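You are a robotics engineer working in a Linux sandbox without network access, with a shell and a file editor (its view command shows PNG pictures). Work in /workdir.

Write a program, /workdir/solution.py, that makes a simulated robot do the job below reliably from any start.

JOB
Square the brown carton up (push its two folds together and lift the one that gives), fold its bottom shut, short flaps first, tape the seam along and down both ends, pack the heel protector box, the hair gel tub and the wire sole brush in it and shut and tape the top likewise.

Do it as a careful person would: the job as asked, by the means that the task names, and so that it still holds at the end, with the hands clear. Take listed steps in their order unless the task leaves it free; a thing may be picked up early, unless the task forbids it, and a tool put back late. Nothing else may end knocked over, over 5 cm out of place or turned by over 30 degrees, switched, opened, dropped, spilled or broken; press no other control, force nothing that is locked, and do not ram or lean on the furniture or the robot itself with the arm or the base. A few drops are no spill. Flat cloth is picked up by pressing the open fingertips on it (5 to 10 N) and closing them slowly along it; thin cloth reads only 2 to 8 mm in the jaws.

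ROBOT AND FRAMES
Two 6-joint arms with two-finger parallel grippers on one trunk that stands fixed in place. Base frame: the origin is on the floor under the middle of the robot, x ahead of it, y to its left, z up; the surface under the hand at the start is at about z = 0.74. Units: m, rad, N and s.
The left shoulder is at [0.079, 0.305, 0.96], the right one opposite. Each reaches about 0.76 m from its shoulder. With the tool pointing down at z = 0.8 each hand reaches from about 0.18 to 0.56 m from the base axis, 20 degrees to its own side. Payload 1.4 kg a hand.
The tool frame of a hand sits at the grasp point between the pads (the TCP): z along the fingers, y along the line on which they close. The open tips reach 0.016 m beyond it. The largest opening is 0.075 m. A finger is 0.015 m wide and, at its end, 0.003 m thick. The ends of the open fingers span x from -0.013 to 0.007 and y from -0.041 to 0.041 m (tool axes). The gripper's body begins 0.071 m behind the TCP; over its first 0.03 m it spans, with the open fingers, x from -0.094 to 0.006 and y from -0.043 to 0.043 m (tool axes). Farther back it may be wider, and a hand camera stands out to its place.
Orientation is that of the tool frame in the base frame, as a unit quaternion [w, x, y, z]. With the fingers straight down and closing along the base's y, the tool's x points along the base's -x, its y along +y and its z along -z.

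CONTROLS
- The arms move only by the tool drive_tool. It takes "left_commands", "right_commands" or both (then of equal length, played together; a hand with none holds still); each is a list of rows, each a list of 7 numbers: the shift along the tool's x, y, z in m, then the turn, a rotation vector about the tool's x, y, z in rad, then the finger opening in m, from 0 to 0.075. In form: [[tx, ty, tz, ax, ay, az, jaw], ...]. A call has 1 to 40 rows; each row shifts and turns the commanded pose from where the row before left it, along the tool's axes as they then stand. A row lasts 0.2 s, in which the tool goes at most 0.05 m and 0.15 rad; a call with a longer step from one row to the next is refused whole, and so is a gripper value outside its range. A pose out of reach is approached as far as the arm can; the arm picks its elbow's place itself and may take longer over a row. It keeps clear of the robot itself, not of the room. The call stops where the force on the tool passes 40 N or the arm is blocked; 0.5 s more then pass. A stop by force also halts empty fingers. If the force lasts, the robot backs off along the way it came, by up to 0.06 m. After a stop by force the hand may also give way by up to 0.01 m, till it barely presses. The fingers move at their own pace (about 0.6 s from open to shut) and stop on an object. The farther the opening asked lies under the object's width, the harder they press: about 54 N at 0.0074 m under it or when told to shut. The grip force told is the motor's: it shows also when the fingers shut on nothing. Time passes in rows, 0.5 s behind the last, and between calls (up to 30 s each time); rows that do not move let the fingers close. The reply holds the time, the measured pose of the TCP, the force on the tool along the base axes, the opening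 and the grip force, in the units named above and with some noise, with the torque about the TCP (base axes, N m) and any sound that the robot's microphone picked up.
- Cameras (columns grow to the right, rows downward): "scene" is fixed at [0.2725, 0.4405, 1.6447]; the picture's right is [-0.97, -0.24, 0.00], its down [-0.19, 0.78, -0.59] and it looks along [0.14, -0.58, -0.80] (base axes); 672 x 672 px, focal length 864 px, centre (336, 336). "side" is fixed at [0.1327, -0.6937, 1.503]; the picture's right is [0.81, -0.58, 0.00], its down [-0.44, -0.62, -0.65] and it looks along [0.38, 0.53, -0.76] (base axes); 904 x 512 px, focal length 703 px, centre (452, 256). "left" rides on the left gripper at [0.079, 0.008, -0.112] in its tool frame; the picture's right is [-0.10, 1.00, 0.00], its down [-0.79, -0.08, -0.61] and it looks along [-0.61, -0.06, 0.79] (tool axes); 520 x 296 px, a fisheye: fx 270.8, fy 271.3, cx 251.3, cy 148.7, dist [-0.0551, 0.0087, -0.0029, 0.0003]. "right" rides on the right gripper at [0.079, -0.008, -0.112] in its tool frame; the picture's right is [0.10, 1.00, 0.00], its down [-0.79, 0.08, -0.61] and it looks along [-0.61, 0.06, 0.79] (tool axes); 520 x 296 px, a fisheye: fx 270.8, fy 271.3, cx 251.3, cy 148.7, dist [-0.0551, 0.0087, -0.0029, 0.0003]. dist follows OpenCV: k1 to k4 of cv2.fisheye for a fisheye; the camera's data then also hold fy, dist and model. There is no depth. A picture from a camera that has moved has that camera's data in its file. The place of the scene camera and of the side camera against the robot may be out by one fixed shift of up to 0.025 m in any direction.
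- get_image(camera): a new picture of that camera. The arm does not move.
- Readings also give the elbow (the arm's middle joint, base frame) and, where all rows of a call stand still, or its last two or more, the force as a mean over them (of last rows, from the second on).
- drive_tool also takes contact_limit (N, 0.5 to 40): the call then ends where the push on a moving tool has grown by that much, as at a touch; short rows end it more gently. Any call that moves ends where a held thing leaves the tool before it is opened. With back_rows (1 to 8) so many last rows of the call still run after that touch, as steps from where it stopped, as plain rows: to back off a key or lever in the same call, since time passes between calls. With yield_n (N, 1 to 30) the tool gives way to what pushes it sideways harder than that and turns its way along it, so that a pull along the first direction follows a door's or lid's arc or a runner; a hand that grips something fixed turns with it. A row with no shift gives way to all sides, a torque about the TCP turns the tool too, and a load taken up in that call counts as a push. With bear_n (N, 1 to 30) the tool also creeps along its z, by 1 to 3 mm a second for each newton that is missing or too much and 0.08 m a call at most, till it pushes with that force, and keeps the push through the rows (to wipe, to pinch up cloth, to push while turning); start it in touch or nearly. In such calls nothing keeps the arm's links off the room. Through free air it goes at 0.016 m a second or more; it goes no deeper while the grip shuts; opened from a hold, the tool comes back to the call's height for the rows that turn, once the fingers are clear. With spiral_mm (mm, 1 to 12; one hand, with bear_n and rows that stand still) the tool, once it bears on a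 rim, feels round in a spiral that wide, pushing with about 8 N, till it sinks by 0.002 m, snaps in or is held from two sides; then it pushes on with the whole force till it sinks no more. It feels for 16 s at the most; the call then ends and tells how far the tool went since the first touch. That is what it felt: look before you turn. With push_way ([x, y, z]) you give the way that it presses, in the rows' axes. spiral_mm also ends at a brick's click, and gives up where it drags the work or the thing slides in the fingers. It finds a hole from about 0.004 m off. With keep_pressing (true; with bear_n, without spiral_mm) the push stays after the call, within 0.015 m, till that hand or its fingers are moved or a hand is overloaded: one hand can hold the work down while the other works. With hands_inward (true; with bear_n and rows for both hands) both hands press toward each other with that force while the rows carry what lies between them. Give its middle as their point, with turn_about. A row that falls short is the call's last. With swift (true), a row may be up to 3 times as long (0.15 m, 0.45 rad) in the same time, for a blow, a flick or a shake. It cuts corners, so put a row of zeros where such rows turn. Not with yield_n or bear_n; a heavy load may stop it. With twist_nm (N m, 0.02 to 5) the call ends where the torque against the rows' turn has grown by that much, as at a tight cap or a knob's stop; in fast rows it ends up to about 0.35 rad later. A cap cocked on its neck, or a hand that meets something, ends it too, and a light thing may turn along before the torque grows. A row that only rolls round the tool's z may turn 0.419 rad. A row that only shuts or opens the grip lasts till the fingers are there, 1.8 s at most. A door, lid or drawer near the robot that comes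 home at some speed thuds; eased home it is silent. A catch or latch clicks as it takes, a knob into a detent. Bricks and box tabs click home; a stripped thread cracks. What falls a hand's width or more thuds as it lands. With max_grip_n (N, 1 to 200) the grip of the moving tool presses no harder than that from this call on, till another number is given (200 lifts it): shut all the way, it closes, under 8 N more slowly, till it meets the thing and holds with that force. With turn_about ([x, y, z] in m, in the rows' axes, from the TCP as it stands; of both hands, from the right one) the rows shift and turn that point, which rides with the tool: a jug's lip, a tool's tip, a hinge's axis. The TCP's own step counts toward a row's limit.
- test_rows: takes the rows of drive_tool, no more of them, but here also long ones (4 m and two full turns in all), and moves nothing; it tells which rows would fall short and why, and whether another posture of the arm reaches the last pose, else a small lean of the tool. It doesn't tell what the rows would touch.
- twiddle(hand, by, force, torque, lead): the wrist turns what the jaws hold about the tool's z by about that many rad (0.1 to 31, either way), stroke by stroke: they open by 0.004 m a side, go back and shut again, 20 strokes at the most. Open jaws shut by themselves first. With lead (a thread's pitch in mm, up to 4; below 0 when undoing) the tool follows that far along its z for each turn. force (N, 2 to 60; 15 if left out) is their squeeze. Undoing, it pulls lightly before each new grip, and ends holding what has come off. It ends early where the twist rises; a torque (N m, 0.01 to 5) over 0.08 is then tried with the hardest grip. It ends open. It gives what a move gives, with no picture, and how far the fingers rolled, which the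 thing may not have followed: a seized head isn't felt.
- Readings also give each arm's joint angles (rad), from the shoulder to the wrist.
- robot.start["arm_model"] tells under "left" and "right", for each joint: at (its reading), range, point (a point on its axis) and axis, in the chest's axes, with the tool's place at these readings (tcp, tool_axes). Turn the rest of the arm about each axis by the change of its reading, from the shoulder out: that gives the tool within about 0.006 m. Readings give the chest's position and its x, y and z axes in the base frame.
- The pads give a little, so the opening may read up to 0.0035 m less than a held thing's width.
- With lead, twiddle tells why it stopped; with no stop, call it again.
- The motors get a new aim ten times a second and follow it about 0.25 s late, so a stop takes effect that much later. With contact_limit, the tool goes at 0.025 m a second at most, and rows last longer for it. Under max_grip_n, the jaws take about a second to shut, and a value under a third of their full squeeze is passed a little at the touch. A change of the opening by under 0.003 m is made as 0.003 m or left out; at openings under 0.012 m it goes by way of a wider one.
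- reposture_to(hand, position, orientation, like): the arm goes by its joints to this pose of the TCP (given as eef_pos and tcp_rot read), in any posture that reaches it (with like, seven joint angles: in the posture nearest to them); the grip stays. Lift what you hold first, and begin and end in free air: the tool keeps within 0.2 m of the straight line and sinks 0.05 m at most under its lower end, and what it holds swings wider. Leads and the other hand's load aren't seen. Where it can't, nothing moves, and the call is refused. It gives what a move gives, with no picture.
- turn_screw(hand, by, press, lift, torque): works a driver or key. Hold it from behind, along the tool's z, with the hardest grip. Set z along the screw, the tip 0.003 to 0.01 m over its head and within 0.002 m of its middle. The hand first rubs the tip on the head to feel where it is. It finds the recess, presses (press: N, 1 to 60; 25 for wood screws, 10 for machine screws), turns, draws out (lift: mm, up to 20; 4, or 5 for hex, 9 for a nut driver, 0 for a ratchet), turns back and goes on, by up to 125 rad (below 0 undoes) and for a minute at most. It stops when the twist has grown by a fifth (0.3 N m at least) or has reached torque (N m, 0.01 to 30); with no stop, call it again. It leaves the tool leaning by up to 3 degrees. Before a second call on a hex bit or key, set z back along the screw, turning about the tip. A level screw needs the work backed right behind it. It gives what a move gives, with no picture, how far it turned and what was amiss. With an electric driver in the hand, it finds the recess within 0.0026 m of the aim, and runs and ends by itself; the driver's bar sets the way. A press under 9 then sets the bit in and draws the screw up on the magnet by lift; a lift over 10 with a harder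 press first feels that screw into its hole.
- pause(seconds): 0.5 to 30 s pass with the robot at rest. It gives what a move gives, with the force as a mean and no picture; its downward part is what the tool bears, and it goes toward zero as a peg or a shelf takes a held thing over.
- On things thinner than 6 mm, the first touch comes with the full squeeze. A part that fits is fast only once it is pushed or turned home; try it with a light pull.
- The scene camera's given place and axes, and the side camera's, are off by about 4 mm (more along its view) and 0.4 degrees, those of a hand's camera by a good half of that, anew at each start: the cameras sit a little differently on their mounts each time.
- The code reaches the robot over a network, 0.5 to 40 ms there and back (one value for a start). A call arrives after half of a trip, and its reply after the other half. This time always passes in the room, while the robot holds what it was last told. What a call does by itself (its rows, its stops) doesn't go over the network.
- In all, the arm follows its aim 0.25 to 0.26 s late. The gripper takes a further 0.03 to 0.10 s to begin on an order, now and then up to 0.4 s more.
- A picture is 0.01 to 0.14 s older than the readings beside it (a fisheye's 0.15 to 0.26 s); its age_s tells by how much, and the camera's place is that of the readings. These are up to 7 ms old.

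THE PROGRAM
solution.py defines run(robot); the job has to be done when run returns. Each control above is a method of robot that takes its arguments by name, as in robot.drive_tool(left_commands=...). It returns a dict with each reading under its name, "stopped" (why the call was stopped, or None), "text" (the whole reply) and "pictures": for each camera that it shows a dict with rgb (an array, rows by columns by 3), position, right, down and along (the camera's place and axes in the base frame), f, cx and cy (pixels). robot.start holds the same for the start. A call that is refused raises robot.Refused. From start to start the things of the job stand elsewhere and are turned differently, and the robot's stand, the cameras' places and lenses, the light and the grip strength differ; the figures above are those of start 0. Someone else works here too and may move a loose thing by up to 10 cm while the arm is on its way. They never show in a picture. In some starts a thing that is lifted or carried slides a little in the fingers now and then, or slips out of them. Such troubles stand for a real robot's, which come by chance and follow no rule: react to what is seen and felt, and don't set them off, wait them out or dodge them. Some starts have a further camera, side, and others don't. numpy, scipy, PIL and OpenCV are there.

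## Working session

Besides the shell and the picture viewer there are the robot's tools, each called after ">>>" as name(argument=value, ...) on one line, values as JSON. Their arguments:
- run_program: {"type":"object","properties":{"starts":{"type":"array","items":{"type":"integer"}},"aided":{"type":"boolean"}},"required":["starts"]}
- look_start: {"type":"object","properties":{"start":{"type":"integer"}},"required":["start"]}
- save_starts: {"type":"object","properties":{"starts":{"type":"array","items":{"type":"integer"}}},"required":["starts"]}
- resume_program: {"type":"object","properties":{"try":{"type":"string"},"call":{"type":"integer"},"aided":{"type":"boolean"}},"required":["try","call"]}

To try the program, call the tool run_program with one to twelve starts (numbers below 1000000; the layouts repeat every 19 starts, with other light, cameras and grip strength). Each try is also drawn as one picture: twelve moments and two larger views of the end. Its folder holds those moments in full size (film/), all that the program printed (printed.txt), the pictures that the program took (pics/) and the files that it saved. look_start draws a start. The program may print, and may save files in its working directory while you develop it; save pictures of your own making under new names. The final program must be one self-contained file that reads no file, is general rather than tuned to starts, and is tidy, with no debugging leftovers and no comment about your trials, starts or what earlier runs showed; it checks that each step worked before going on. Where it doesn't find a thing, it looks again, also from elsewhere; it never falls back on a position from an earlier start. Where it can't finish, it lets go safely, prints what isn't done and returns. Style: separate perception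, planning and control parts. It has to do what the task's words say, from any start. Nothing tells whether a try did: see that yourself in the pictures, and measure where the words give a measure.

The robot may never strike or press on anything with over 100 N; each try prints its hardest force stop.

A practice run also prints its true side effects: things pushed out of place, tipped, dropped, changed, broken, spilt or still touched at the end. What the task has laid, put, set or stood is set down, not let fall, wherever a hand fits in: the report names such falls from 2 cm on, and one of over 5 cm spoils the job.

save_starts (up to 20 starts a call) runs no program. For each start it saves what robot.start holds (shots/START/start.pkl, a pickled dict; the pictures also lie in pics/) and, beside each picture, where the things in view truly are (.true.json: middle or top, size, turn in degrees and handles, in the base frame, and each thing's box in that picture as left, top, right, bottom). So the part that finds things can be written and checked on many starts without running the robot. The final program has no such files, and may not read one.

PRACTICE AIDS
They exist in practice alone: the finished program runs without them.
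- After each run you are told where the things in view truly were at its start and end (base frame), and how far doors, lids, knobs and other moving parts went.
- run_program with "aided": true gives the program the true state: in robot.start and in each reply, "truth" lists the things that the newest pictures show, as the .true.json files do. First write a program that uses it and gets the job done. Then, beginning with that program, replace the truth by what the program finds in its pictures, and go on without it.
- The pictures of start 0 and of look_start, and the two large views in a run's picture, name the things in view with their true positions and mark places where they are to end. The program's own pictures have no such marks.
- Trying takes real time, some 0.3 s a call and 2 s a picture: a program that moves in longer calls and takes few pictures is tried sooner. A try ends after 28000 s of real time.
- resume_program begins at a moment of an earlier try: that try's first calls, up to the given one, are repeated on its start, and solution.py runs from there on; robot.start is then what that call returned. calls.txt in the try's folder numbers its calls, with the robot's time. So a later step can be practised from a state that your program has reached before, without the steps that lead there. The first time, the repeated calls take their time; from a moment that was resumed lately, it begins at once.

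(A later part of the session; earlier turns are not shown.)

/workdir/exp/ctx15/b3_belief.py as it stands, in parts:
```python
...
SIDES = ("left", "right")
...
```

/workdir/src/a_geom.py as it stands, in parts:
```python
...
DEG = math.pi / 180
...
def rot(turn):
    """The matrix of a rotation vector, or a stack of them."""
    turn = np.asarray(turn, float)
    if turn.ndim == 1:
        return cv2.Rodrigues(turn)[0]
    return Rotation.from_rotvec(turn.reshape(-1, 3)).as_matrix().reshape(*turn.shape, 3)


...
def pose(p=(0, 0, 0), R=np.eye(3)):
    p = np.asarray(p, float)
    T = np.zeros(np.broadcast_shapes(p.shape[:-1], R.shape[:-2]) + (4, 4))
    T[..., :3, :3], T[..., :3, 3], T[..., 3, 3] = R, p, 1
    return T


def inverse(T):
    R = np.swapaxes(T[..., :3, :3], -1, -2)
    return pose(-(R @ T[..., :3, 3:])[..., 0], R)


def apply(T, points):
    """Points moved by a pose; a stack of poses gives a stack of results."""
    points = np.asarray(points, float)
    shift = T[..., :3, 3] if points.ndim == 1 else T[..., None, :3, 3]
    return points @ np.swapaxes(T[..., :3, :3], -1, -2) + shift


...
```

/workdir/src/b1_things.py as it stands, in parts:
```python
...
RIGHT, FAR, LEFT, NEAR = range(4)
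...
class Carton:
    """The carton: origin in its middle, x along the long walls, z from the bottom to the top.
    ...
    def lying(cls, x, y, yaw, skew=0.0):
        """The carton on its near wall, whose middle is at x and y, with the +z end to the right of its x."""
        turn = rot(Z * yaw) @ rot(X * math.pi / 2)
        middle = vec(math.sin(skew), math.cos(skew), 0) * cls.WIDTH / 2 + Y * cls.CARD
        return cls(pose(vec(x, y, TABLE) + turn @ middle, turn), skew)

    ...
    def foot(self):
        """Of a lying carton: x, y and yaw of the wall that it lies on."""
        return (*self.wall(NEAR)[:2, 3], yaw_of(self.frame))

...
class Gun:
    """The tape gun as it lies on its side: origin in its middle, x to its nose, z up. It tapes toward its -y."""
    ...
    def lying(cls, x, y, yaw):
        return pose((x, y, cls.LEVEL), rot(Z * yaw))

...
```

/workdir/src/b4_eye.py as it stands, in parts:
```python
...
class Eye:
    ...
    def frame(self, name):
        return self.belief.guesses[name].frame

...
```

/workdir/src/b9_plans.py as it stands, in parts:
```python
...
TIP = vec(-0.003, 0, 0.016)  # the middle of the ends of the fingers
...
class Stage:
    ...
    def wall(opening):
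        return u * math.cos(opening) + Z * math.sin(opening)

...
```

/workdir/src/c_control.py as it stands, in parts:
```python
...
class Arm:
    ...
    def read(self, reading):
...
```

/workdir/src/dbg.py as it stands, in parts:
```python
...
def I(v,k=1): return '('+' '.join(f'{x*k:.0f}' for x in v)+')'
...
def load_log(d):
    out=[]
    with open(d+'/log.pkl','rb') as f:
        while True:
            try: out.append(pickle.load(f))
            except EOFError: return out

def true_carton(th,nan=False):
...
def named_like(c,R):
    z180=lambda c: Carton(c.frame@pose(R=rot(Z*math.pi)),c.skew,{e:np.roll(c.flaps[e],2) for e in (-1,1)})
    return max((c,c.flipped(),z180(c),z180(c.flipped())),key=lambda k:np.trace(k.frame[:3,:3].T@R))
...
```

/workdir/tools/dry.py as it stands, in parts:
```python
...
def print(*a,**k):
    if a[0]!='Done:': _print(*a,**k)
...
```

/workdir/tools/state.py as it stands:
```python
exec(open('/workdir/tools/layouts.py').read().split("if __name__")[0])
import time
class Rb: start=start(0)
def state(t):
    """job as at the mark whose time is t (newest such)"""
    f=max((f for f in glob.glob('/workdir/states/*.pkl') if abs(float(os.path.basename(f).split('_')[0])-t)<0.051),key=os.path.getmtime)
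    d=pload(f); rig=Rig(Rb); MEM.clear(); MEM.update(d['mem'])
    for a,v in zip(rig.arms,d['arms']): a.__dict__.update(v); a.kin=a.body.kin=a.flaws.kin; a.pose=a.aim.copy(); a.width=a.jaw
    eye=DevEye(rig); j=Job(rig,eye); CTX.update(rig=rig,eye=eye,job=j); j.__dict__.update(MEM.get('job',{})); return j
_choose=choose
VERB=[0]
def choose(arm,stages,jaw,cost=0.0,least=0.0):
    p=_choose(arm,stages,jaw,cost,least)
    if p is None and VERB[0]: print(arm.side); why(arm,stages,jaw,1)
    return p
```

```bash
cd /workdir; head -48 runs/094_start7/printed.txt | cut -c1-150; cat > tmp/q.py <<'E'
exec(open('/workdir/tools/state.py').read())
L=load_log('runs/094_start0')
for e in L:
    if 95<e['t']<132:
        c=true_carton(e['truth']) if e['truth'] else None
        s=f"{e['t']:.1f} "
        for side in SIDES:
            a=e[side]; s+=f"{side[0]} lag{I(a['pose'][:3,3]-a['aim'][:3,3],1000)} F{I(a['F'])} "
        if c: c=named_like(c,Carton.lying(0,0,-100*DEG).frame[:3,:3]); s+=f"foot{I(c.foot[:2],1000)} {c.foot[2]/DEG:.0f} open {90-c.skew/DEG:.0f}"
        print(s)
E
python3 tmp/q.py | tail -19
```

```text
<t33.0 c31> Done: finding the things
took gun 0.0217
<t51.8 c53> Done: laying the tape gun ready
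slide to c(425 -259 746) yaw-99 z(-99 16 0) sk88 +(1 0 -0 -1) -(0 -0 -0 0)
[slid] c(417 -264 746) yaw-100 z(-98 17 0) sk88 +(0 1 0 0)
<t82.6 c75> [squared] c(427 -206 808) yaw-100 z(-98 17 0) sk7 +(0 1 0 0)
<t122.8 c115> Done: squaring the carton up
carry right c(440 -210 854) yaw-56 z(0 0 100) sk7 +(-1 -1 0 1) -(-2 -2 -0 -1) (0.16, 0.0144, 0.0144)
[carried] c(442 -227 854) yaw-56  sk15 +(0 1 0 0)
<t149.2 c137> [both] c(443 -228 856) yaw-56 z(-1 2 100) sk15 +(-2 1 -21 0)
[sheared] c(442 -207 858) yaw-56 z(-3 2 100) sk-7 +(-3 1 -21 0)
[square] c(441 -205 854) yaw-57  sk-2 +(-1 1 -23 0)
[turned] c(441 -206 854) yaw-58  sk-2 +(41 1 -23 0)
[braced] c(441 -206 854) yaw-58  sk-2 +(41 1 -10 0)
[pinched 0.0245] c(440 -199 854) yaw-56  sk-5 +(15 1 159 0)
[creased] c(435 -210 854) yaw-52  sk3 +(17 1 86 0)
<t206.6 c191> [trapped] c(424 -211 854) yaw-53  sk1 +(83 1 86 37)
<t249.0 c232> [rolled] c(423 -219 854) yaw-53  sk0 +(84 37 86 30)
<t271.9 c251>   EYE@282 C(0 1 1)0 sk1 (19 0 0 0)[0.65 640]
took gun 0.022
  EYE@294 C(0 -1 1)0 sk1 (20 0 0 -1)[0.59 732]
[clamp] c(423 -220 854) yaw-53  sk0 +(90 90 90 90)
  EYE@324 gun(0 -1 0)-81[0.57 284]
held ('(-2 -1 -1)', '(-0 -0 0)')
felt (-0 -0 6)
felt (-0 -0 0)
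felt (-1 1 0)
  <snap>  EYE@420 C(-1 -1 1)1 sk0 (3 1 -6 -24)[0.57 957]
[taped] c(422 -216 854) yaw-52  sk0 +(90 90 90 90)
<t422.8 c352> took gun 0.0217
  EYE@442 C(0 -1 0)1 sk1 (-7 -4 -8 -26)[0.48 589]
  EYE@463 C(0 -2 1)1 sk0 (-1 1 -5 -23)[0.42 745]
[clamp] c(422 -217 854) yaw-52  sk0 +(90 90 90 90)
A step did not work: the long flaps are not held down
   @t463.3 shut>tape>clamp 
  EYE@500 C(0 -1 0)1 sk1 (-11 -6 -6 -25)[0.54 1025]
[again] c(422 -217 854) yaw-52  sk0 +(90 90 90 90)
<t503.0 c404> took gun 0.0217
  EYE@521 C(0 -1 0)1 sk1 (-7 -3 -7 -25)[0.48 580]
  EYE@542 C(0 -1 1)1 sk0 (-1 3 -3 -23)[0.44 727]
[clamp] c(423 -217 854) yaw-52  sk0 +(90 90 90 90)
A step did not work: the long flaps are not held down
   @t542.2 shut>tape>clamp 
  EYE@580 C(0 -2 0)1 sk1 (-6 -2 19 -25)[0.56 977]
[again] c(423 -218 854) yaw-52  sk0 +(90 90 90 90)
<t582.8 c456> took gun 0.022
  EYE@602 C(0 -1 1)1 sk0 (-7 4 13 -25)[0.47 574]
[clamp] c(423 -217 854) yaw-52  sk0 +(90 90 90 90)
96.5 l lag(-6 -6 1) F(-8 17 4) r lag(2 7 2) F(-2 -13 2) foot(440 -214) -96 open 29
97.5 l lag(-5 -6 2) F(12 6 1) r lag(2 10 6) F(2 -14 7) foot(440 -214) -96 open 42
98.7 l lag(-5 -4 0) F(-7 14 5) r lag(2 15 7) F(1 -6 4) foot(440 -215) -96 open 57
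99.8 l lag(-5 -4 0) F(1 5 3) r lag(2 22 6) F(5 -7 3) foot(439 -215) -96 open 76
100.9 l lag(-5 -3 0) F(7 2 3) r lag(1 19 0) F(1 -4 0) foot(439 -216) -96 open 89
101.8 l lag(-4 -3 -1) F(-3 5 2) r lag(0 12 -2) F(3 -3 2) foot(439 -216) -96 open 98
102.8 l lag(-4 -2 -1) F(-2 4 2) r lag(-3 -5 1) F(6 -7 2) foot(438 -216) -97 open 100
103.5 l lag(-3 0 -1) F(2 2 3) r lag(-3 -8 1) F(7 -7 7) foot(439 -217) -97 open 102
105.4 l lag(1 -0 -6) F(11 -5 -1) r lag(-2 -1 -0) F(1 -2 5) foot(438 -213) -96 open 103
106.4 l lag(0 -0 -6) F(4 -2 -0) r lag(-2 2 -1) F(2 -1 6) foot(438 -213) -96 open 115
107.3 l lag(0 -0 -6) F(2 -1 -0) r lag(-4 0 0) F(2 -0 7) foot(438 -213) -96 open 124
108.4 l lag(0 1 -7) F(3 0 -1) r lag(-4 -3 4) F(-5 -2 8) foot(438 -213) -96 open 132
109.1 l lag(1 6 -8) F(6 -1 -1) r lag(-5 -7 9) F(-2 -1 12) foot(438 -213) -96 open 135
110.6 l lag(1 5 -8) F(3 -2 -0) r lag(-4 2 -1) F(2 2 3) foot(438 -213) -96 open 121
112.0 l lag(1 5 -8) F(1 0 0) r lag(-5 1 -1) F(-1 2 3) foot(447 -210) -102 open 98
113.1 l lag(0 5 -8) F(2 -0 0) r lag(-3 3 1) F(-3 1 0) foot(467 -217) -110 open 82
114.1 l lag(0 5 -8) F(2 -1 -0) r lag(-1 2 1) F(-7 3 -2) foot(479 -250) -118 open 73
116.9 l lag(0 0 0) F(5 0 3) r lag(-0 3 1) F(-2 0 0) foot(479 -250) -118 open 73
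118.5 l lag(0 0 0) F(1 0 1) r lag(2 0 0) F(4 2 4) foot(479 -250) -118 open 73
```

```bash
cd /workdir; cat > tmp/q.py <<'E'
exec(open('/workdir/tools/state.py').read())
L=load_log('runs/094_start0')
for e in L:
    if 98<e['t']<115:
        c=true_carton(e['truth']); a=e['right']
        c=named_like(c,Carton.lying(0,0,-100*DEG).frame[:3,:3]); 
        B=apply(c.wall(FAR),(0,0,0))+c.frame[:3,0]*0.1
        F=pose(B,c.frame[:3,:3])
        tips=[apply(inverse(F)@a['pose'],TIP+Y*s*(a['w']/2+0.0015)) for s in (1,-1)]
        print(f"{e['t']:.1f} open {90-c.skew/DEG:.0f}",*[I(t,1000) for t in tips],'y',I(F[:3,:3].T@a['pose'][:3,1],100),'z',I(F[:3,:3].T@a['pose'][:3,2],100),f"w{a['w']*1000:.1f}", 'up',I(c.frame[:3,1],100), I([c.height],1000))
L=load_log('runs/094_start7'); last=None
for e in L:
    if 645<e['t']<722:
        c=true_carton(e['truth']); a=e['right']
        if c is None: continue
        c=named_like(c,rot(Z*-52*DEG))
        if last is None or math.dist(c.frame[:3,3],last)>0.002:
            last=c.frame[:3,3]; G=a['pose']@inverse(Gun.TAPING[0])
            print(f"{e['t']:.1f}",I(c.frame[:3,3],1000),'roller',I(apply(inverse(c.frame)@G,Gun.ROLLER),1000),'tilt %.0f'%(math.acos(-G[2,0])/DEG),'F',I(a['F']@c.frame[:3,:3]),'L',I(apply(inverse(c.frame)@e['left']['pose'],TIP),1000))
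E
python3 tmp/q.py; python3 tools/replay.py 094_start7 420 -v | tail -3
```

```text
98.7 open 57 (-0 -2 0) (6 -7 -0) y (-79 61 5) z (-61 -79 4) w5.1 up (-0 -0 100) (-0)
99.8 open 76 (1 -2 -0) (7 -7 -1) y (-81 58 5) z (-58 -81 5) w5.1 up (-0 -1 100) (0)
100.9 open 89 (1 -2 -0) (8 -6 -0) y (-86 51 6) z (-51 -86 5) w5.1 up (-0 -1 100) (0)
101.8 open 98 (1 -1 -0) (8 -5 -1) y (-90 43 5) z (-43 -90 5) w5.1 up (-1 -1 100) (-0)
102.8 open 100 (0 -1 -1) (8 -4 -1) y (-94 34 7) z (-33 -94 5) w4.7 up (-1 -1 100) (-0)
103.5 open 102 (1 -2 -1) (8 -5 -1) y (-95 31 7) z (-31 -95 5) w4.7 up (-1 -2 100) (0)
105.4 open 103 (1 -2 -1) (9 -5 -2) y (-94 33 8) z (-33 -94 4) w5.1 up (-0 0 100) (-0)
106.4 open 115 (2 -2 -1) (10 -5 -2) y (-95 30 6) z (-30 -95 6) w5.1 up (-2 0 100) (-0)
107.3 open 124 (3 -2 -1) (11 -4 -2) y (-96 26 5) z (-26 -96 6) w5.1 up (-3 0 100) (-0)
108.4 open 132 (3 -3 -1) (11 -5 -1) y (-98 22 4) z (-21 -97 7) w5.1 up (-3 0 100) (-0)
109.1 open 135 (3 -3 -1) (10 -5 -1) y (-98 21 4) z (-20 -98 7) w5.1 up (-4 1 100) (-0)
110.6 open 121 (5 -1 -2) (13 -4 -2) y (-96 28 3) z (-28 -96 7) w5.5 up (-3 0 100) (-0)
112.0 open 98 (4 -1 -1) (12 -4 -2) y (-92 37 14) z (-36 -93 10) w5.1 up (-3 1 100) (-0)
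113.1 open 82 (4 -1 -1) (10 -5 -3) y (-83 49 26) z (-46 -87 17) w5.1 up (-1 6 100) (0)
114.1 open 73 (-29 55 2) (-22 52 -1) y (-81 44 39) z (-39 -90 19) w5.1 up (-0 0 100) (-0)
656.1 (423 -217 854) roller (142 -6 0) tilt 3 F (-2 -1 -7) L (-60 0 57)
659.0 (418 -213 854) roller (111 -5 2) tilt 3 F (10 2 -1) L (-53 0 57)
659.9 (412 -207 854) roller (111 -8 13) tilt 5 F (2 -1 -8) L (-46 1 57)
660.6 (409 -203 854) roller (111 -5 21) tilt 4 F (6 1 -4) L (-42 1 57)
661.7 (407 -200 854) roller (111 -5 39) tilt 3 F (4 -0 -7) L (-38 1 57)
663.2 (398 -188 854) roller (119 -1 63) tilt 3 F (-4 -2 -7) L (-23 1 57)
672.9 (391 -178 854) roller (59 1 60) tilt 10 F (4 3 4) L (-12 1 57)
716.6 (394 -176 854) roller (-13 45 57) tilt 52 F (-4 -3 5) L (80 39 52)
719.5 (395 -175 854) roller (-13 40 47) tilt 43 F (-6 -6 12) L (84 45 52)
420 view  tub(0 0 1)0[0.68 96] brush(1 0 0)0[0.53 89] box(0 -1 0)0[0.68 111] C(-1 -1 1)1 sk0 (3 1 -6 -24)[0.57 957] 2.2s
```

View /workdir/tmp/a.png

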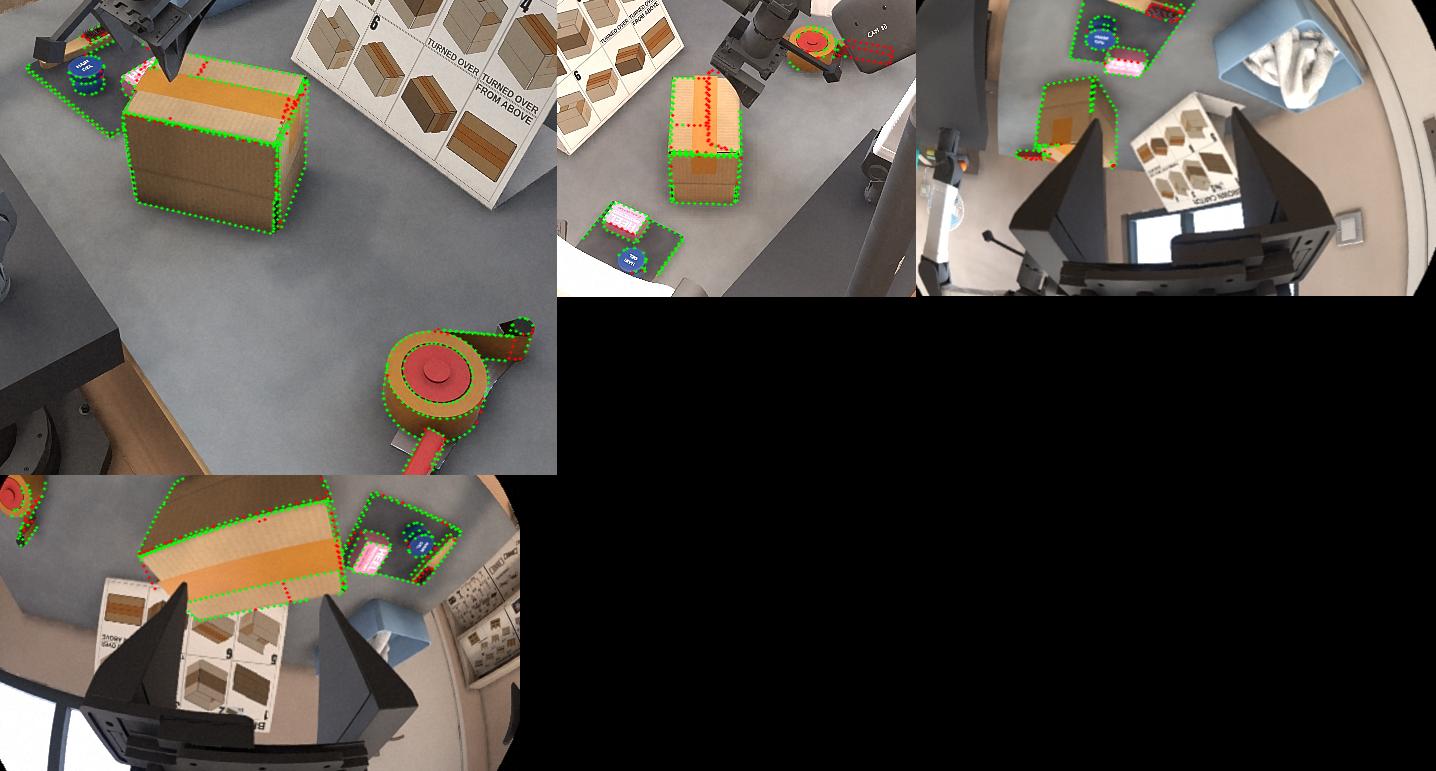

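```bash
cd /workdir && wc -l src/*.py && cat tools/mk.sh && cat exp/all.py
```

```text
   192 src/a_geom.py
    80 src/b0_camera.py
   220 src/b1_things.py
   127 src/b2_sight.py
   218 src/b3_belief.py
   175 src/b4_eye.py
   150 src/b8_space.py
   552 src/b9_plans.py
   232 src/c_control.py
   207 src/d0_hands.py
   451 src/d1_steps.py
   239 src/dbg.py
  2843 total
#!/bin/bash
# usage: mk.sh exp/foo.py  -> builds an experiment as solution.py
cd /workdir
cat $(ls src/[a-d]*_*.py | LC_ALL=C sort) src/dbg.py "$@" > solution.py
python3 -m py_compile solution.py
def run(robot):
    CTX.update(most=4,upto=99)
    j=get_job(robot)
    try: print('LEFT',j.do())
    except SystemExit: print('stopped')
```

```bash
cd /workdir && cat src/d1_steps.py
```

```text
# =============================================================================
# The job, step by step
# =============================================================================

# Where both arms can do the work: x, y and yaw.
TIPPING_PLACE = (0.46, -0.22, -70 * DEG)
SHUTTING_PLACES = {"bottom": (0.44, -0.21, -56 * DEG), "top": (0.46, -0.22, -56 * DEG)}
GAUGES = (0.005, 0.008, 0.003)  # openings of the hand that lifts the fold, as they are tried
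GUN_PLACE = Gun.lying(0.39, -0.655, 24 * DEG)


def first_plan(plans, excuse):
    """The first of some tuples that ends with a path."""
    plan = next((plan for plan in plans if plan[-1]), None)
    if plan is None:
        raise OutOfReach(excuse)
    return plan


class Job(Hands):
    def __init__(self, rig, eye):
        super().__init__(rig, eye)
        self.gun_home, self.squeezes, self.taped, self.stowed = None, 0, set(), set()

    @property
    def end(self):
        """The end of the carton that is being worked on."""
        return "top" if self.carton.shut(-1) else "bottom"

    @property
    def place(self):
        return SHUTTING_PLACES[self.end]

    def survey(self):
        """Find all things. Each hand looks at the carton first, which shows how its wrist truly stands."""
        eye = self.eye
        self.park()
        eye.look((), ["carton"])
        for arm, name, beside in ((self.left, TUB.name, LOOKOUTS[1]), (self.right, "gun", LOOKOUTS[2])):
            for target, guess in (("carton", LOOKOUTS[0]), (name, beside)):
                self.view(arm, eye.frame(target)[:3, 3] if eye.knows(target) else vec(*guess, TABLE), eye.KINDS)
        for name in eye.KINDS:
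            if name != "board" and not eye.knows(name):
                self.find(name)
        self.gun_home = eye.frame("gun")

    # ----- squaring the carton up

    def slide(self, place):
        """Drag the flat carton nearer to where it can be squared."""
        rig, blocks = self.rig, self.eye.blocks()
        goal, _ = first_plan(((goal, plan_slide(*rig.arms, self.carton, goal, blocks))
                              for goal in slides_toward(self.carton, place)), "the hands cannot drag the carton on")
        paths = self.reach("carton", lambda: plan_slide(*rig.arms, self.carton, goal, self.eye.blocks()), SHUT, SHUT)
        DBG('slide to', cs(goal))
        rig.follow(part(paths, 1, 3), speed=0.06)
        self.eye.expect(goal)
        rig.follow(part(paths, 3, 6), speed=0.08)
        rig.creep(part(paths, 6, 7), most=8)
        for arm in rig.arms:
            arm.trim = np.zeros(6)
        rig.follow(part(paths, 7), speed=0.08)
        self.inspect(goal, self.right)
        SHOW('slid')

    def squeeze(self, gauge):
        """Push the two folds together, lift the one that gives, and bend the sleeve over till it stays square."""
        left, right, rig = self.left, self.right, self.rig
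        paths = self.reach("carton", lambda: plan_squeeze(left, right, self.carton, self.eye.blocks(), gauge), SHUT, gauge)
        sheet, u = self.carton, self.carton.frame[:3, 0]
        for i in range(1, 11):
            rig.follow(part(paths, i, i + 1), speed=0.06)
        if math.dist(apply(left.pose, TIP), apply(right.pose, TIP)) > math.dist(apply(left.aim, TIP), apply(right.aim, TIP)) + 0.012:
            rig.follow({arm: [arm.pose, path[0]] for arm, path in paths.items()}, speed=0.06)
            self.squeezes += 1
            raise Trouble("no fold gives")
        self.eye.expect(Carton.lying(*sheet.foot, 5 * DEG))
        for i in range(11, 15):
            rig.follow(part(paths, i, i + 1), speed=0.06)
        rig.move(right, paths[right][15])
        rig.move(left, left.aim, shifted(paths[left][0][0], Z * 0.03 - u * 0.06), speed=0.1)
        for stage in paths[right][16:]:
            rig.move(right, stage, speed=0.06)
        rig.move(right, shifted(right.aim, Z * 0.04 + u * 0.02))
        self.inspect(self.carton, right)
        SHOW('squared')

    def square_up(self):
        arms, blocks = self.rig.arms, self.eye.blocks()
        place = squaring_place(*arms, self.carton, blocks)
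        if self.carton.flat and (amiss(self.carton.frame, place.frame) > 0.04 or not plan_squeeze(*arms, self.carton, blocks, 0.005)):
            self.slide(place)
        else:
            self.squeeze(GAUGES[self.squeezes % len(GAUGES)])

    # ----- moving the carton

    def carry(self, x, y, yaw):
        """Take the carton by a long flap and stand it at a place, or near to that."""
        rig, blocks = self.rig, self.eye.blocks()
        if not self.carton.upright:
            self.eye.expect(self.carton.on_near_wall())
        goals = [self.carton.standing(x + ahead, y + aside, yaw + turn * DEG)
                 for turn in (0, -12, 12, -25) for ahead, aside in ((0, 0), (0.03, 0), (0, -0.03))]
        arm, goal, _ = first_plan(((arm, goal, plan_carry(arm, self.carton, goal.frame, blocks, self.waiting(arm)))
                                   for goal in goals for arm in rig.arms[::-1]), "no hand can carry the carton on")
        DBG('carry', arm.side, cs(goal), arm.note)
        self.park(rig.other(arm))
        path = self.reach("carton", lambda: {arm: plan_carry(arm, self.carton, goal.frame, blocks, self.waiting(arm))}, PINCH_JAW)[arm]
        rig.move(arm, *path[1:3], speed=0.06)
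        self.pinch(arm)
        rig.move(arm, path[3], speed=0.08, spin=0.4)
        self.eye.expect(goal)
        rig.settle(arm, 1)
        rig.move(arm, *path[4:-2], speed=0.1, spin=0.5)
        rig.settle(arm)
        rig.move(arm, path[-2], speed=0.05)
        rig.grip(arm, 0.03)
        rig.move(arm, path[-1], speed=0.08)
        self.inspect(goal, arm)
        SHOW('carried')

    def nudge(self, place):
        """Push the standing carton nearer to a place."""
        rig, blocks = self.rig, self.eye.blocks()
        arm, push, _ = first_plan(((arm, push, plan_nudge(arm, self.carton, *push, blocks, self.waiting(arm)))
                                   for push in pushes_toward(self.carton, *place) for arm in rig.arms), "no hand can push the carton on")
        DBG('nudge', arm.side, push, cs(pushed(self.carton, *push)))
        self.park(rig.other(arm))
        path = self.reach("carton", lambda: {arm: plan_nudge(arm, self.carton, *push, blocks, self.waiting(arm))}, SHUT)[arm]
        rig.move(arm, *path[1:], speed=0.05)
        self.inspect(pushed(self.carton, *push), arm)
        SHOW('nudged')

    def in_place(self, step):
        """Do a step at the open end of the standing carton, or else bring the carton to where that can be done."""
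        if not self.carton.upright:
            return self.carry(*self.place)
        self.eye.expect(self.carton.facing(self.place[2]))
        try:
            step()
        except OutOfReach as trouble:
            WHERE(trouble)
            if amiss(self.carton.frame, self.carton.standing(*self.place).frame) < 0.008:
                raise
            self.let_go()
            if self.carton.flaps[1].max() < 25 * DEG:
                self.carry(*self.place)
            else:
                self.nudge(self.place)

    def tip_over(self):
        """Lay the carton, which stands with its taped end up, on its far side, or else push it to where that can be done."""
        rig, blocks = self.rig, self.eye.blocks()
        goals = [self.carton.moved(Carton.lying(x, y, yaw * DEG).flipped().frame)
                 for yaw in (-100, -90) for x in (0.42, 0.45) for y in (-0.22, -0.26)]
        goal = next((goal for goal in goals if plan_clasp(*rig.arms, self.carton, goal.frame, blocks)), None)
        if goal is None:
            return self.nudge(TIPPING_PLACE)
        DBG('clasp', cs(goal), self.left.note, self.right.note)
        paths = self.reach("carton", lambda: plan_clasp(*rig.arms, self.carton, goal.frame, blocks), OPEN, OPEN)
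        rig.follow(part(paths, 1, 3), speed=0.08)
        for i in range(3, 13):
            rig.follow(part(paths, i, i + 1), speed=0.06, spin=0.4)
        self.eye.expect(goal)
        rig.follow(part(paths, 13), speed=0.06)
        self.inspect(goal, self.right)
        SHOW('tipped')

    def turn_over(self):
        taped_end_first = self.carton if self.carton.shut(1) else self.carton.flipped()
        if taped_end_first.frame[2, 2] > 0.7:
            self.eye.expect(taped_end_first.facing(TIPPING_PLACE[2]))
            return self.tip_over()
        self.eye.expect(taped_end_first.flipped())
        if not self.carton.upright:
            self.carry(*self.place)

    # ----- the flaps

    def work_in(self, arm, path, steady):
        """Fold a short flap along a path while the other hand keeps to its stage.

        Where the flap's corner jams on a long flap the hand eases off, and the sleeve then slips square.
        """
        rig = self.rig
        for before, stage in zip(path, path[1:]):
            way = unit(stage[0][:3, 3] - before[0][:3, 3])
            for _ in range(5):
                stopped = rig.creep({arm: [stage], rig.other(arm): [steady]}, most=13, tries=3, near=0.009)
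                if not stopped and arm.lag @ way < 0.013:
                    break
                SHOW('jam')
                arm.trim = np.zeros(6)
                rig.move(arm, shifted(arm.aim, -arm.lag - unit(arm.lag + 1e-6 * Z) * 0.006), speed=0.08)
            else:
                raise Trouble("a short flap jams")

    def brace(self):
        """Bring the sleeve to its place with both hands and leave it square in the right one. Returns the rest of that hand's path."""
        left, right, rig, goal = self.left, self.right, self.rig, self.carton.standing(*self.place)
        paths = self.reach("carton", lambda: plan_brace(left, right, self.carton, goal.frame, self.eye.blocks()), PINCH_JAW, 0.03)
        rig.follow(part(paths, 1, 3), speed=0.06)
        self.pinch(left, right)
        SHOW('both')
        rig.follow(part(paths, 3, 4), speed=0.06, spin=0.4)
        rig.creep(part(paths, 4, 5), most=5, near=0.003, tries=2)
        SHOW('sheared')
        rig.creep(part(paths, 5, 6), most=5, near=0.003, tries=2)
        SHOW('square')
        rig.follow(part(paths, 6, 9), speed=0.06, spin=0.4)
        SHOW('turned')
        rig.grip(left, PINCH_JAW)
        left.trim = np.zeros(6)
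        rig.move(left, paths[left][9], speed=0.1)
        self.glance(Carton(goal.frame, 3 * DEG, goal.folded({RIGHT: BRACING}).flaps))
        SHOW('braced')
        return paths[right][8:]

    def crease_left_flap(self):
        """Bend the left flap so far over that it stays down, while the right hand keeps the sleeve square."""
        left, right, rig = self.left, self.right, self.rig
        brace = self.brace()
        crease = plan_crease(left, self.carton, LEFT, self.eye.blocks(), *(right.claim([stage], 0.004) for stage in brace[:2]))
        self.approach({left: crease}, CREASE_JAW)
        rig.move(left, crease[1], speed=0.1)
        self.work_in(left, crease[1:8], brace[0])
        right.trim = np.zeros(6)
        rig.move(right, brace[1], speed=0.08, spin=0.5)
        rig.creep({left: crease[8:10]}, most=12, near=0.008)
        rig.grip(left, 0.023)
        SHOW('pinched %.4f' % left.width)
        rig.grip(left, 0.052)
        left.trim = np.zeros(6)
        rig.move(left, crease[10], speed=0.15)
        rig.move(right, brace[2], speed=0.08, spin=0.5)
        rig.grip(right, 0.03)
        rig.move(right, brace[3], speed=0.08)
        self.inspect(self.carton.folded({LEFT: 85 * DEG, RIGHT: 15 * DEG}), left)
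        SHOW('creased')

    def take_long_flap(self, side):
        left, rig = self.left, self.rig
        self.park(self.right)
        roll = self.reach("carton", lambda: {left: plan_roll(left, self.carton, side, self.eye.blocks())}, 0.036)[left]
        rig.move(left, roll[1], speed=0.08)
        self.pinch(left)
        rig.move(left, roll[2], spin=0.5)
        return roll

    def roll_long_flap(self, side, roll):
        left, rig = self.left, self.rig
        left.trim = np.zeros(6)
        self.eye.expect(self.carton.folded({side: 38 * DEG}))
        rig.move(left, *roll[3:8], roll[7], roll[7], *roll[8:10], speed=0.1, spin=0.5)
        rig.grip(left, 0.016)
        rig.move(left, roll[10], speed=0.08)

    def fold_right_flap(self):
        """Fold the right flap in and keep it down with the near flap."""
        left, right, rig = self.left, self.right, self.rig
        roll = self.take_long_flap(NEAR)
        self.glance(self.carton.folded({NEAR: 0}))
        tuck = plan_tuck(right, self.carton, self.eye.blocks(), left.claim(), left.claim(roll[3:], 0.016))
        self.approach({right: tuck}, SHUT)
        rig.move(right, tuck[1], speed=0.1)
        self.work_in(right, tuck[1:9], roll[2])
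        self.eye.expect(self.carton.folded({RIGHT: 85 * DEG}))
        self.roll_long_flap(NEAR, roll)
        right.trim = np.zeros(6)
        rig.move(right, tuck[-1], speed=0.12)
        self.inspect(self.carton, left)
        SHOW('trapped')

    def fold_long_flap(self, side):
        self.roll_long_flap(side, self.take_long_flap(side))
        self.inspect(self.carton, self.left)
        SHOW('rolled')

    def shut(self):
        """Do what is next at the open end of the standing carton."""
        for name in filter(self.eye.packed, self.stowed):
            self.eye.forget(name)
        angles = self.carton.flaps[1] / DEG
        if angles[LEFT] < 70 and angles[NEAR] < 20:
            self.crease_left_flap()
        elif angles[RIGHT] < 70:
            self.fold_right_flap()
        elif min(angles[NEAR], angles[FAR]) < 29:
            self.fold_long_flap(NEAR if angles[NEAR] < 29 else FAR)
        else:
            self.tape()

    # ----- the tape

    def plan_gun(self, grips, goal=None):
        space = around(self.eye.blocks(but=("gun",)), self.carton, claim=self.waiting(self.right))
        frame = self.eye.frame("gun")
        return plan_transfer(self.right, grips, frame, frame if goal is None else goal, space, OPEN)

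    def gun_at(self, place):
        return self.eye.knows("gun") and amiss(self.eye.frame("gun"), place) < 0.04

    def move_gun(self, goal):
        if not self.eye.knows("gun") or self.eye.lost("gun"):
            self.find("gun")
        self.put(self.right, self.take(self.right, Gun, lambda: self.plan_gun(Gun.CARRYING, goal))[3:])

    def clamp(self):
        """Hold both long flaps down with the left hand."""
        left, rig = self.left, self.rig
        path = self.reach("carton", lambda: {left: plan_clamp(left, self.carton, self.eye.blocks())}, OPEN)[left]
        for stage, (_, jaw) in zip(path[1:], CLAMPING[1:]):
            rig.creep({left: [stage]}, most=22, jaws={left: [jaw]}, near=0.004, tries=2, strain=LIGHT_STRAIN)
        firmly = (path[-1][0], -Z * 4)
        rig.move(left, firmly, firmly, firmly, path[-1], strain=LIGHT_STRAIN)
        self.glance(self.carton.folded(dict.fromkeys(range(4), 90 * DEG)))
        SHOW('clamp')
        if not self.carton.shut(1):
            raise Trouble("the long flaps are not held down")

    def draw_gun(self, moments):
        """Lead the roller through some moments, and correct the hold by where the last of them was felt."""
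        right, load = self.right, self.bear(self.right)
        right.point = apply(load.hold, Gun.ROLLER)
        for stage in plan_taping(self.carton, load.hold, moments):
            self.rig.creep({right: [stage]}, most=10, tries=2, speed=0.05)
        if right.push.any():
            way = unit(right.push)
            short = way * (way @ (apply(right.aim, right.point) - apply(right.pose, right.point)))
            DBG('felt', I(short, 1000))
            load.hold = inverse(right.pose) @ shifted(right.pose @ load.hold, short)

    def cut_tape(self):
        """Tip the gun till its blade is heard to cut."""
        right, load = self.right, self.bear(self.right)
        right.point = apply(load.hold, Gun.ROLLER)
        for stage in plan_taping(self.carton, load.hold, CUTTING):
            self.rig.creep({right: [stage]}, tries=1, speed=0.05)
            if "snap" in self.rig.reply["text"]:
                return
        raise Trouble("the tape is not cut")

    def tape(self):
        """Run the gun up one end, along the seam and down the other end. The left hand holds the carton at both ends."""
        left, right, rig = self.left, self.right, self.rig
        if not self.eye.knows("gun") or self.eye.lost("gun") or not self.plan_gun(Gun.TAPING):
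            return self.move_gun(GUN_PLACE)
        if not can_tape(right, self.carton, inverse(Gun.TAPING[0])) or not plan_clamp(left, self.carton, self.eye.blocks()):
            raise OutOfReach("the carton cannot be taped where it stands")
        self.take(right, Gun, lambda: self.plan_gun(Gun.TAPING))
        self.clamp()
        self.approach({right: plan_taping(self.carton, self.bear(right).hold, UP_AND_ON)}, None)
        self.bear(right, look=True)
        self.draw_gun(UP_AND_ON)
        left.trim, u = np.zeros(6), self.carton.frame[:3, 0]
        rig.move(left, shifted(left.pose, Z * 0.03 - u * 0.03), shifted(left.pose, Z * 0.06 - u * 0.1), speed=0.1)
        self.park(left)
        self.draw_gun(ALONG)
        self.draw_gun(OVER)
        claim = right.claim(plan_taping(self.carton, self.loads[right].hold, OVER[-1:] + DOWN + CUTTING[:-1]), Gun.girth)
        steady = self.approach({left: plan_steady(left, self.carton, self.eye.blocks(), claim)}, SHUT)[left]
        rig.creep({left: steady[1:]}, tries=2)
        self.draw_gun(DOWN)
        self.cut_tape()
        right.trim = left.trim = np.zeros(6)
        rig.move(right, shifted(right.aim, -u * 0.03), speed=0.06)
        rig.move(left, steady[0], speed=0.1)
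        self.park(left)
        self.put(right)
        self.inspect(self.carton, right)
        SHOW('taped')
        self.taped.add(self.end)

    def sealed(self, end):
        return end in self.taped and self.carton.shut(1)

    # ----- the goods

    def packed(self, good):
        return self.eye.packed(good.name) and (good.name in self.stowed or self.eye.seen(good.name))

    def plan_fetch(self, good):
        space = around(self.eye.blocks(but=(good.name, "board")), self.carton, claim=self.waiting(self.right), floors=[self.eye.board])
        return plan_fetch(self.right, good, self.eye.frame(good.name), space)

    def relay(self, good):
        """Put a good down where the right hand can take it."""
        eye = self.eye
        path = self.take(self.left, good, lambda: plan_relay(self.left, self.right, good, eye.frame(good.name), eye.board,
                                                             eye.blocks(but=(good.name, "board")), self.carton))
        self.put(self.left, path[3:])
        DBG('relayed', good.name, I(eye.frame(good.name)[:3, 3], 1000))

    def stow(self, good):
        """Lower the good in the right hand to its slot in the carton, till it is borne."""
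        right, rig = self.right, self.rig
        stow = self.reach("carton", lambda: {right: plan_stow(right, self.carton, good)}, None)[right]
        self.bear(right, look=True)
        rig.creep({right: stow[1:4]}, most=6, tries=2, near=0.003)
        for stage in stow[4:]:
            rig.move(right, stage, speed=0.05)
            if right.lag[2] < -0.007 or "leant" in rig.reply["text"]:
                rig.move(right, shifted(right.aim, -Z * min(0, right.lag[2] + 0.002)))
                break
        DBG('release', I(apply(inverse(self.carton.frame), apply(right.pose, TIP)), 1000), I(right.lag, 1000))
        self.release(right, right.width + 0.014)
        self.stowed.add(good.name)
        rig.move(right, *stow[3::-1], speed=0.08)
        right.trim = np.zeros(6)

    def pack(self, good):
        if not self.eye.knows(good.name) or self.eye.lost(good.name):
            return self.find(good.name)
        if not plan_stow(self.right, self.carton, good):
            raise OutOfReach("the hand does not get into the carton")
        if not self.plan_fetch(good):
            return self.relay(good)
        self.take(self.right, good, lambda: self.plan_fetch(good))
        self.stow(good)
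        self.inspect(self.carton, self.right)
        GOOD(good)

    # ----- the whole

    def tasks(self):
        """Each part of the job: its words, the test of whether it is done, the step that brings it on, and how often at most."""
        yield "finding the things", lambda: self.gun_home is not None, self.survey, 2
        yield "laying the tape gun ready", partial(self.gun_at, GUN_PLACE), partial(self.move_gun, GUN_PLACE), 4
        yield "squaring the carton up", lambda: abs(self.carton.skew) < 15 * DEG, self.square_up, 12
        yield "shutting and taping the bottom", partial(self.sealed, "bottom"), partial(self.in_place, self.shut), 16
        yield "turning the carton over", lambda: self.end == "top" and self.carton.frame[2, 2] > 0.7, self.turn_over, 12
        for good in GOODS:
            yield "packing the " + good.name, partial(self.packed, good), partial(self.in_place, partial(self.pack, good)), 8
        yield "shutting and taping the top", partial(self.sealed, "top"), partial(self.in_place, self.shut), 16
        yield "putting the tape gun back", lambda: self.gun_at(self.gun_home), lambda: self.move_gun(self.gun_home), 3

    def do(self):
        """Work through the job and leave the hands clear. Returns the words of the parts that are not done."""
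        left_over = list(self.tasks())
        del left_over[:SKIP()]
        while left_over and self.achieve(*left_over[0][1:]):
            print("Done:", left_over.pop(0)[0])
            PASSED()
        try:
            self.let_go()
        except Trouble as trouble:
            print("The hands could not be parked:", trouble)
        return [task[0] for task in left_over]
```

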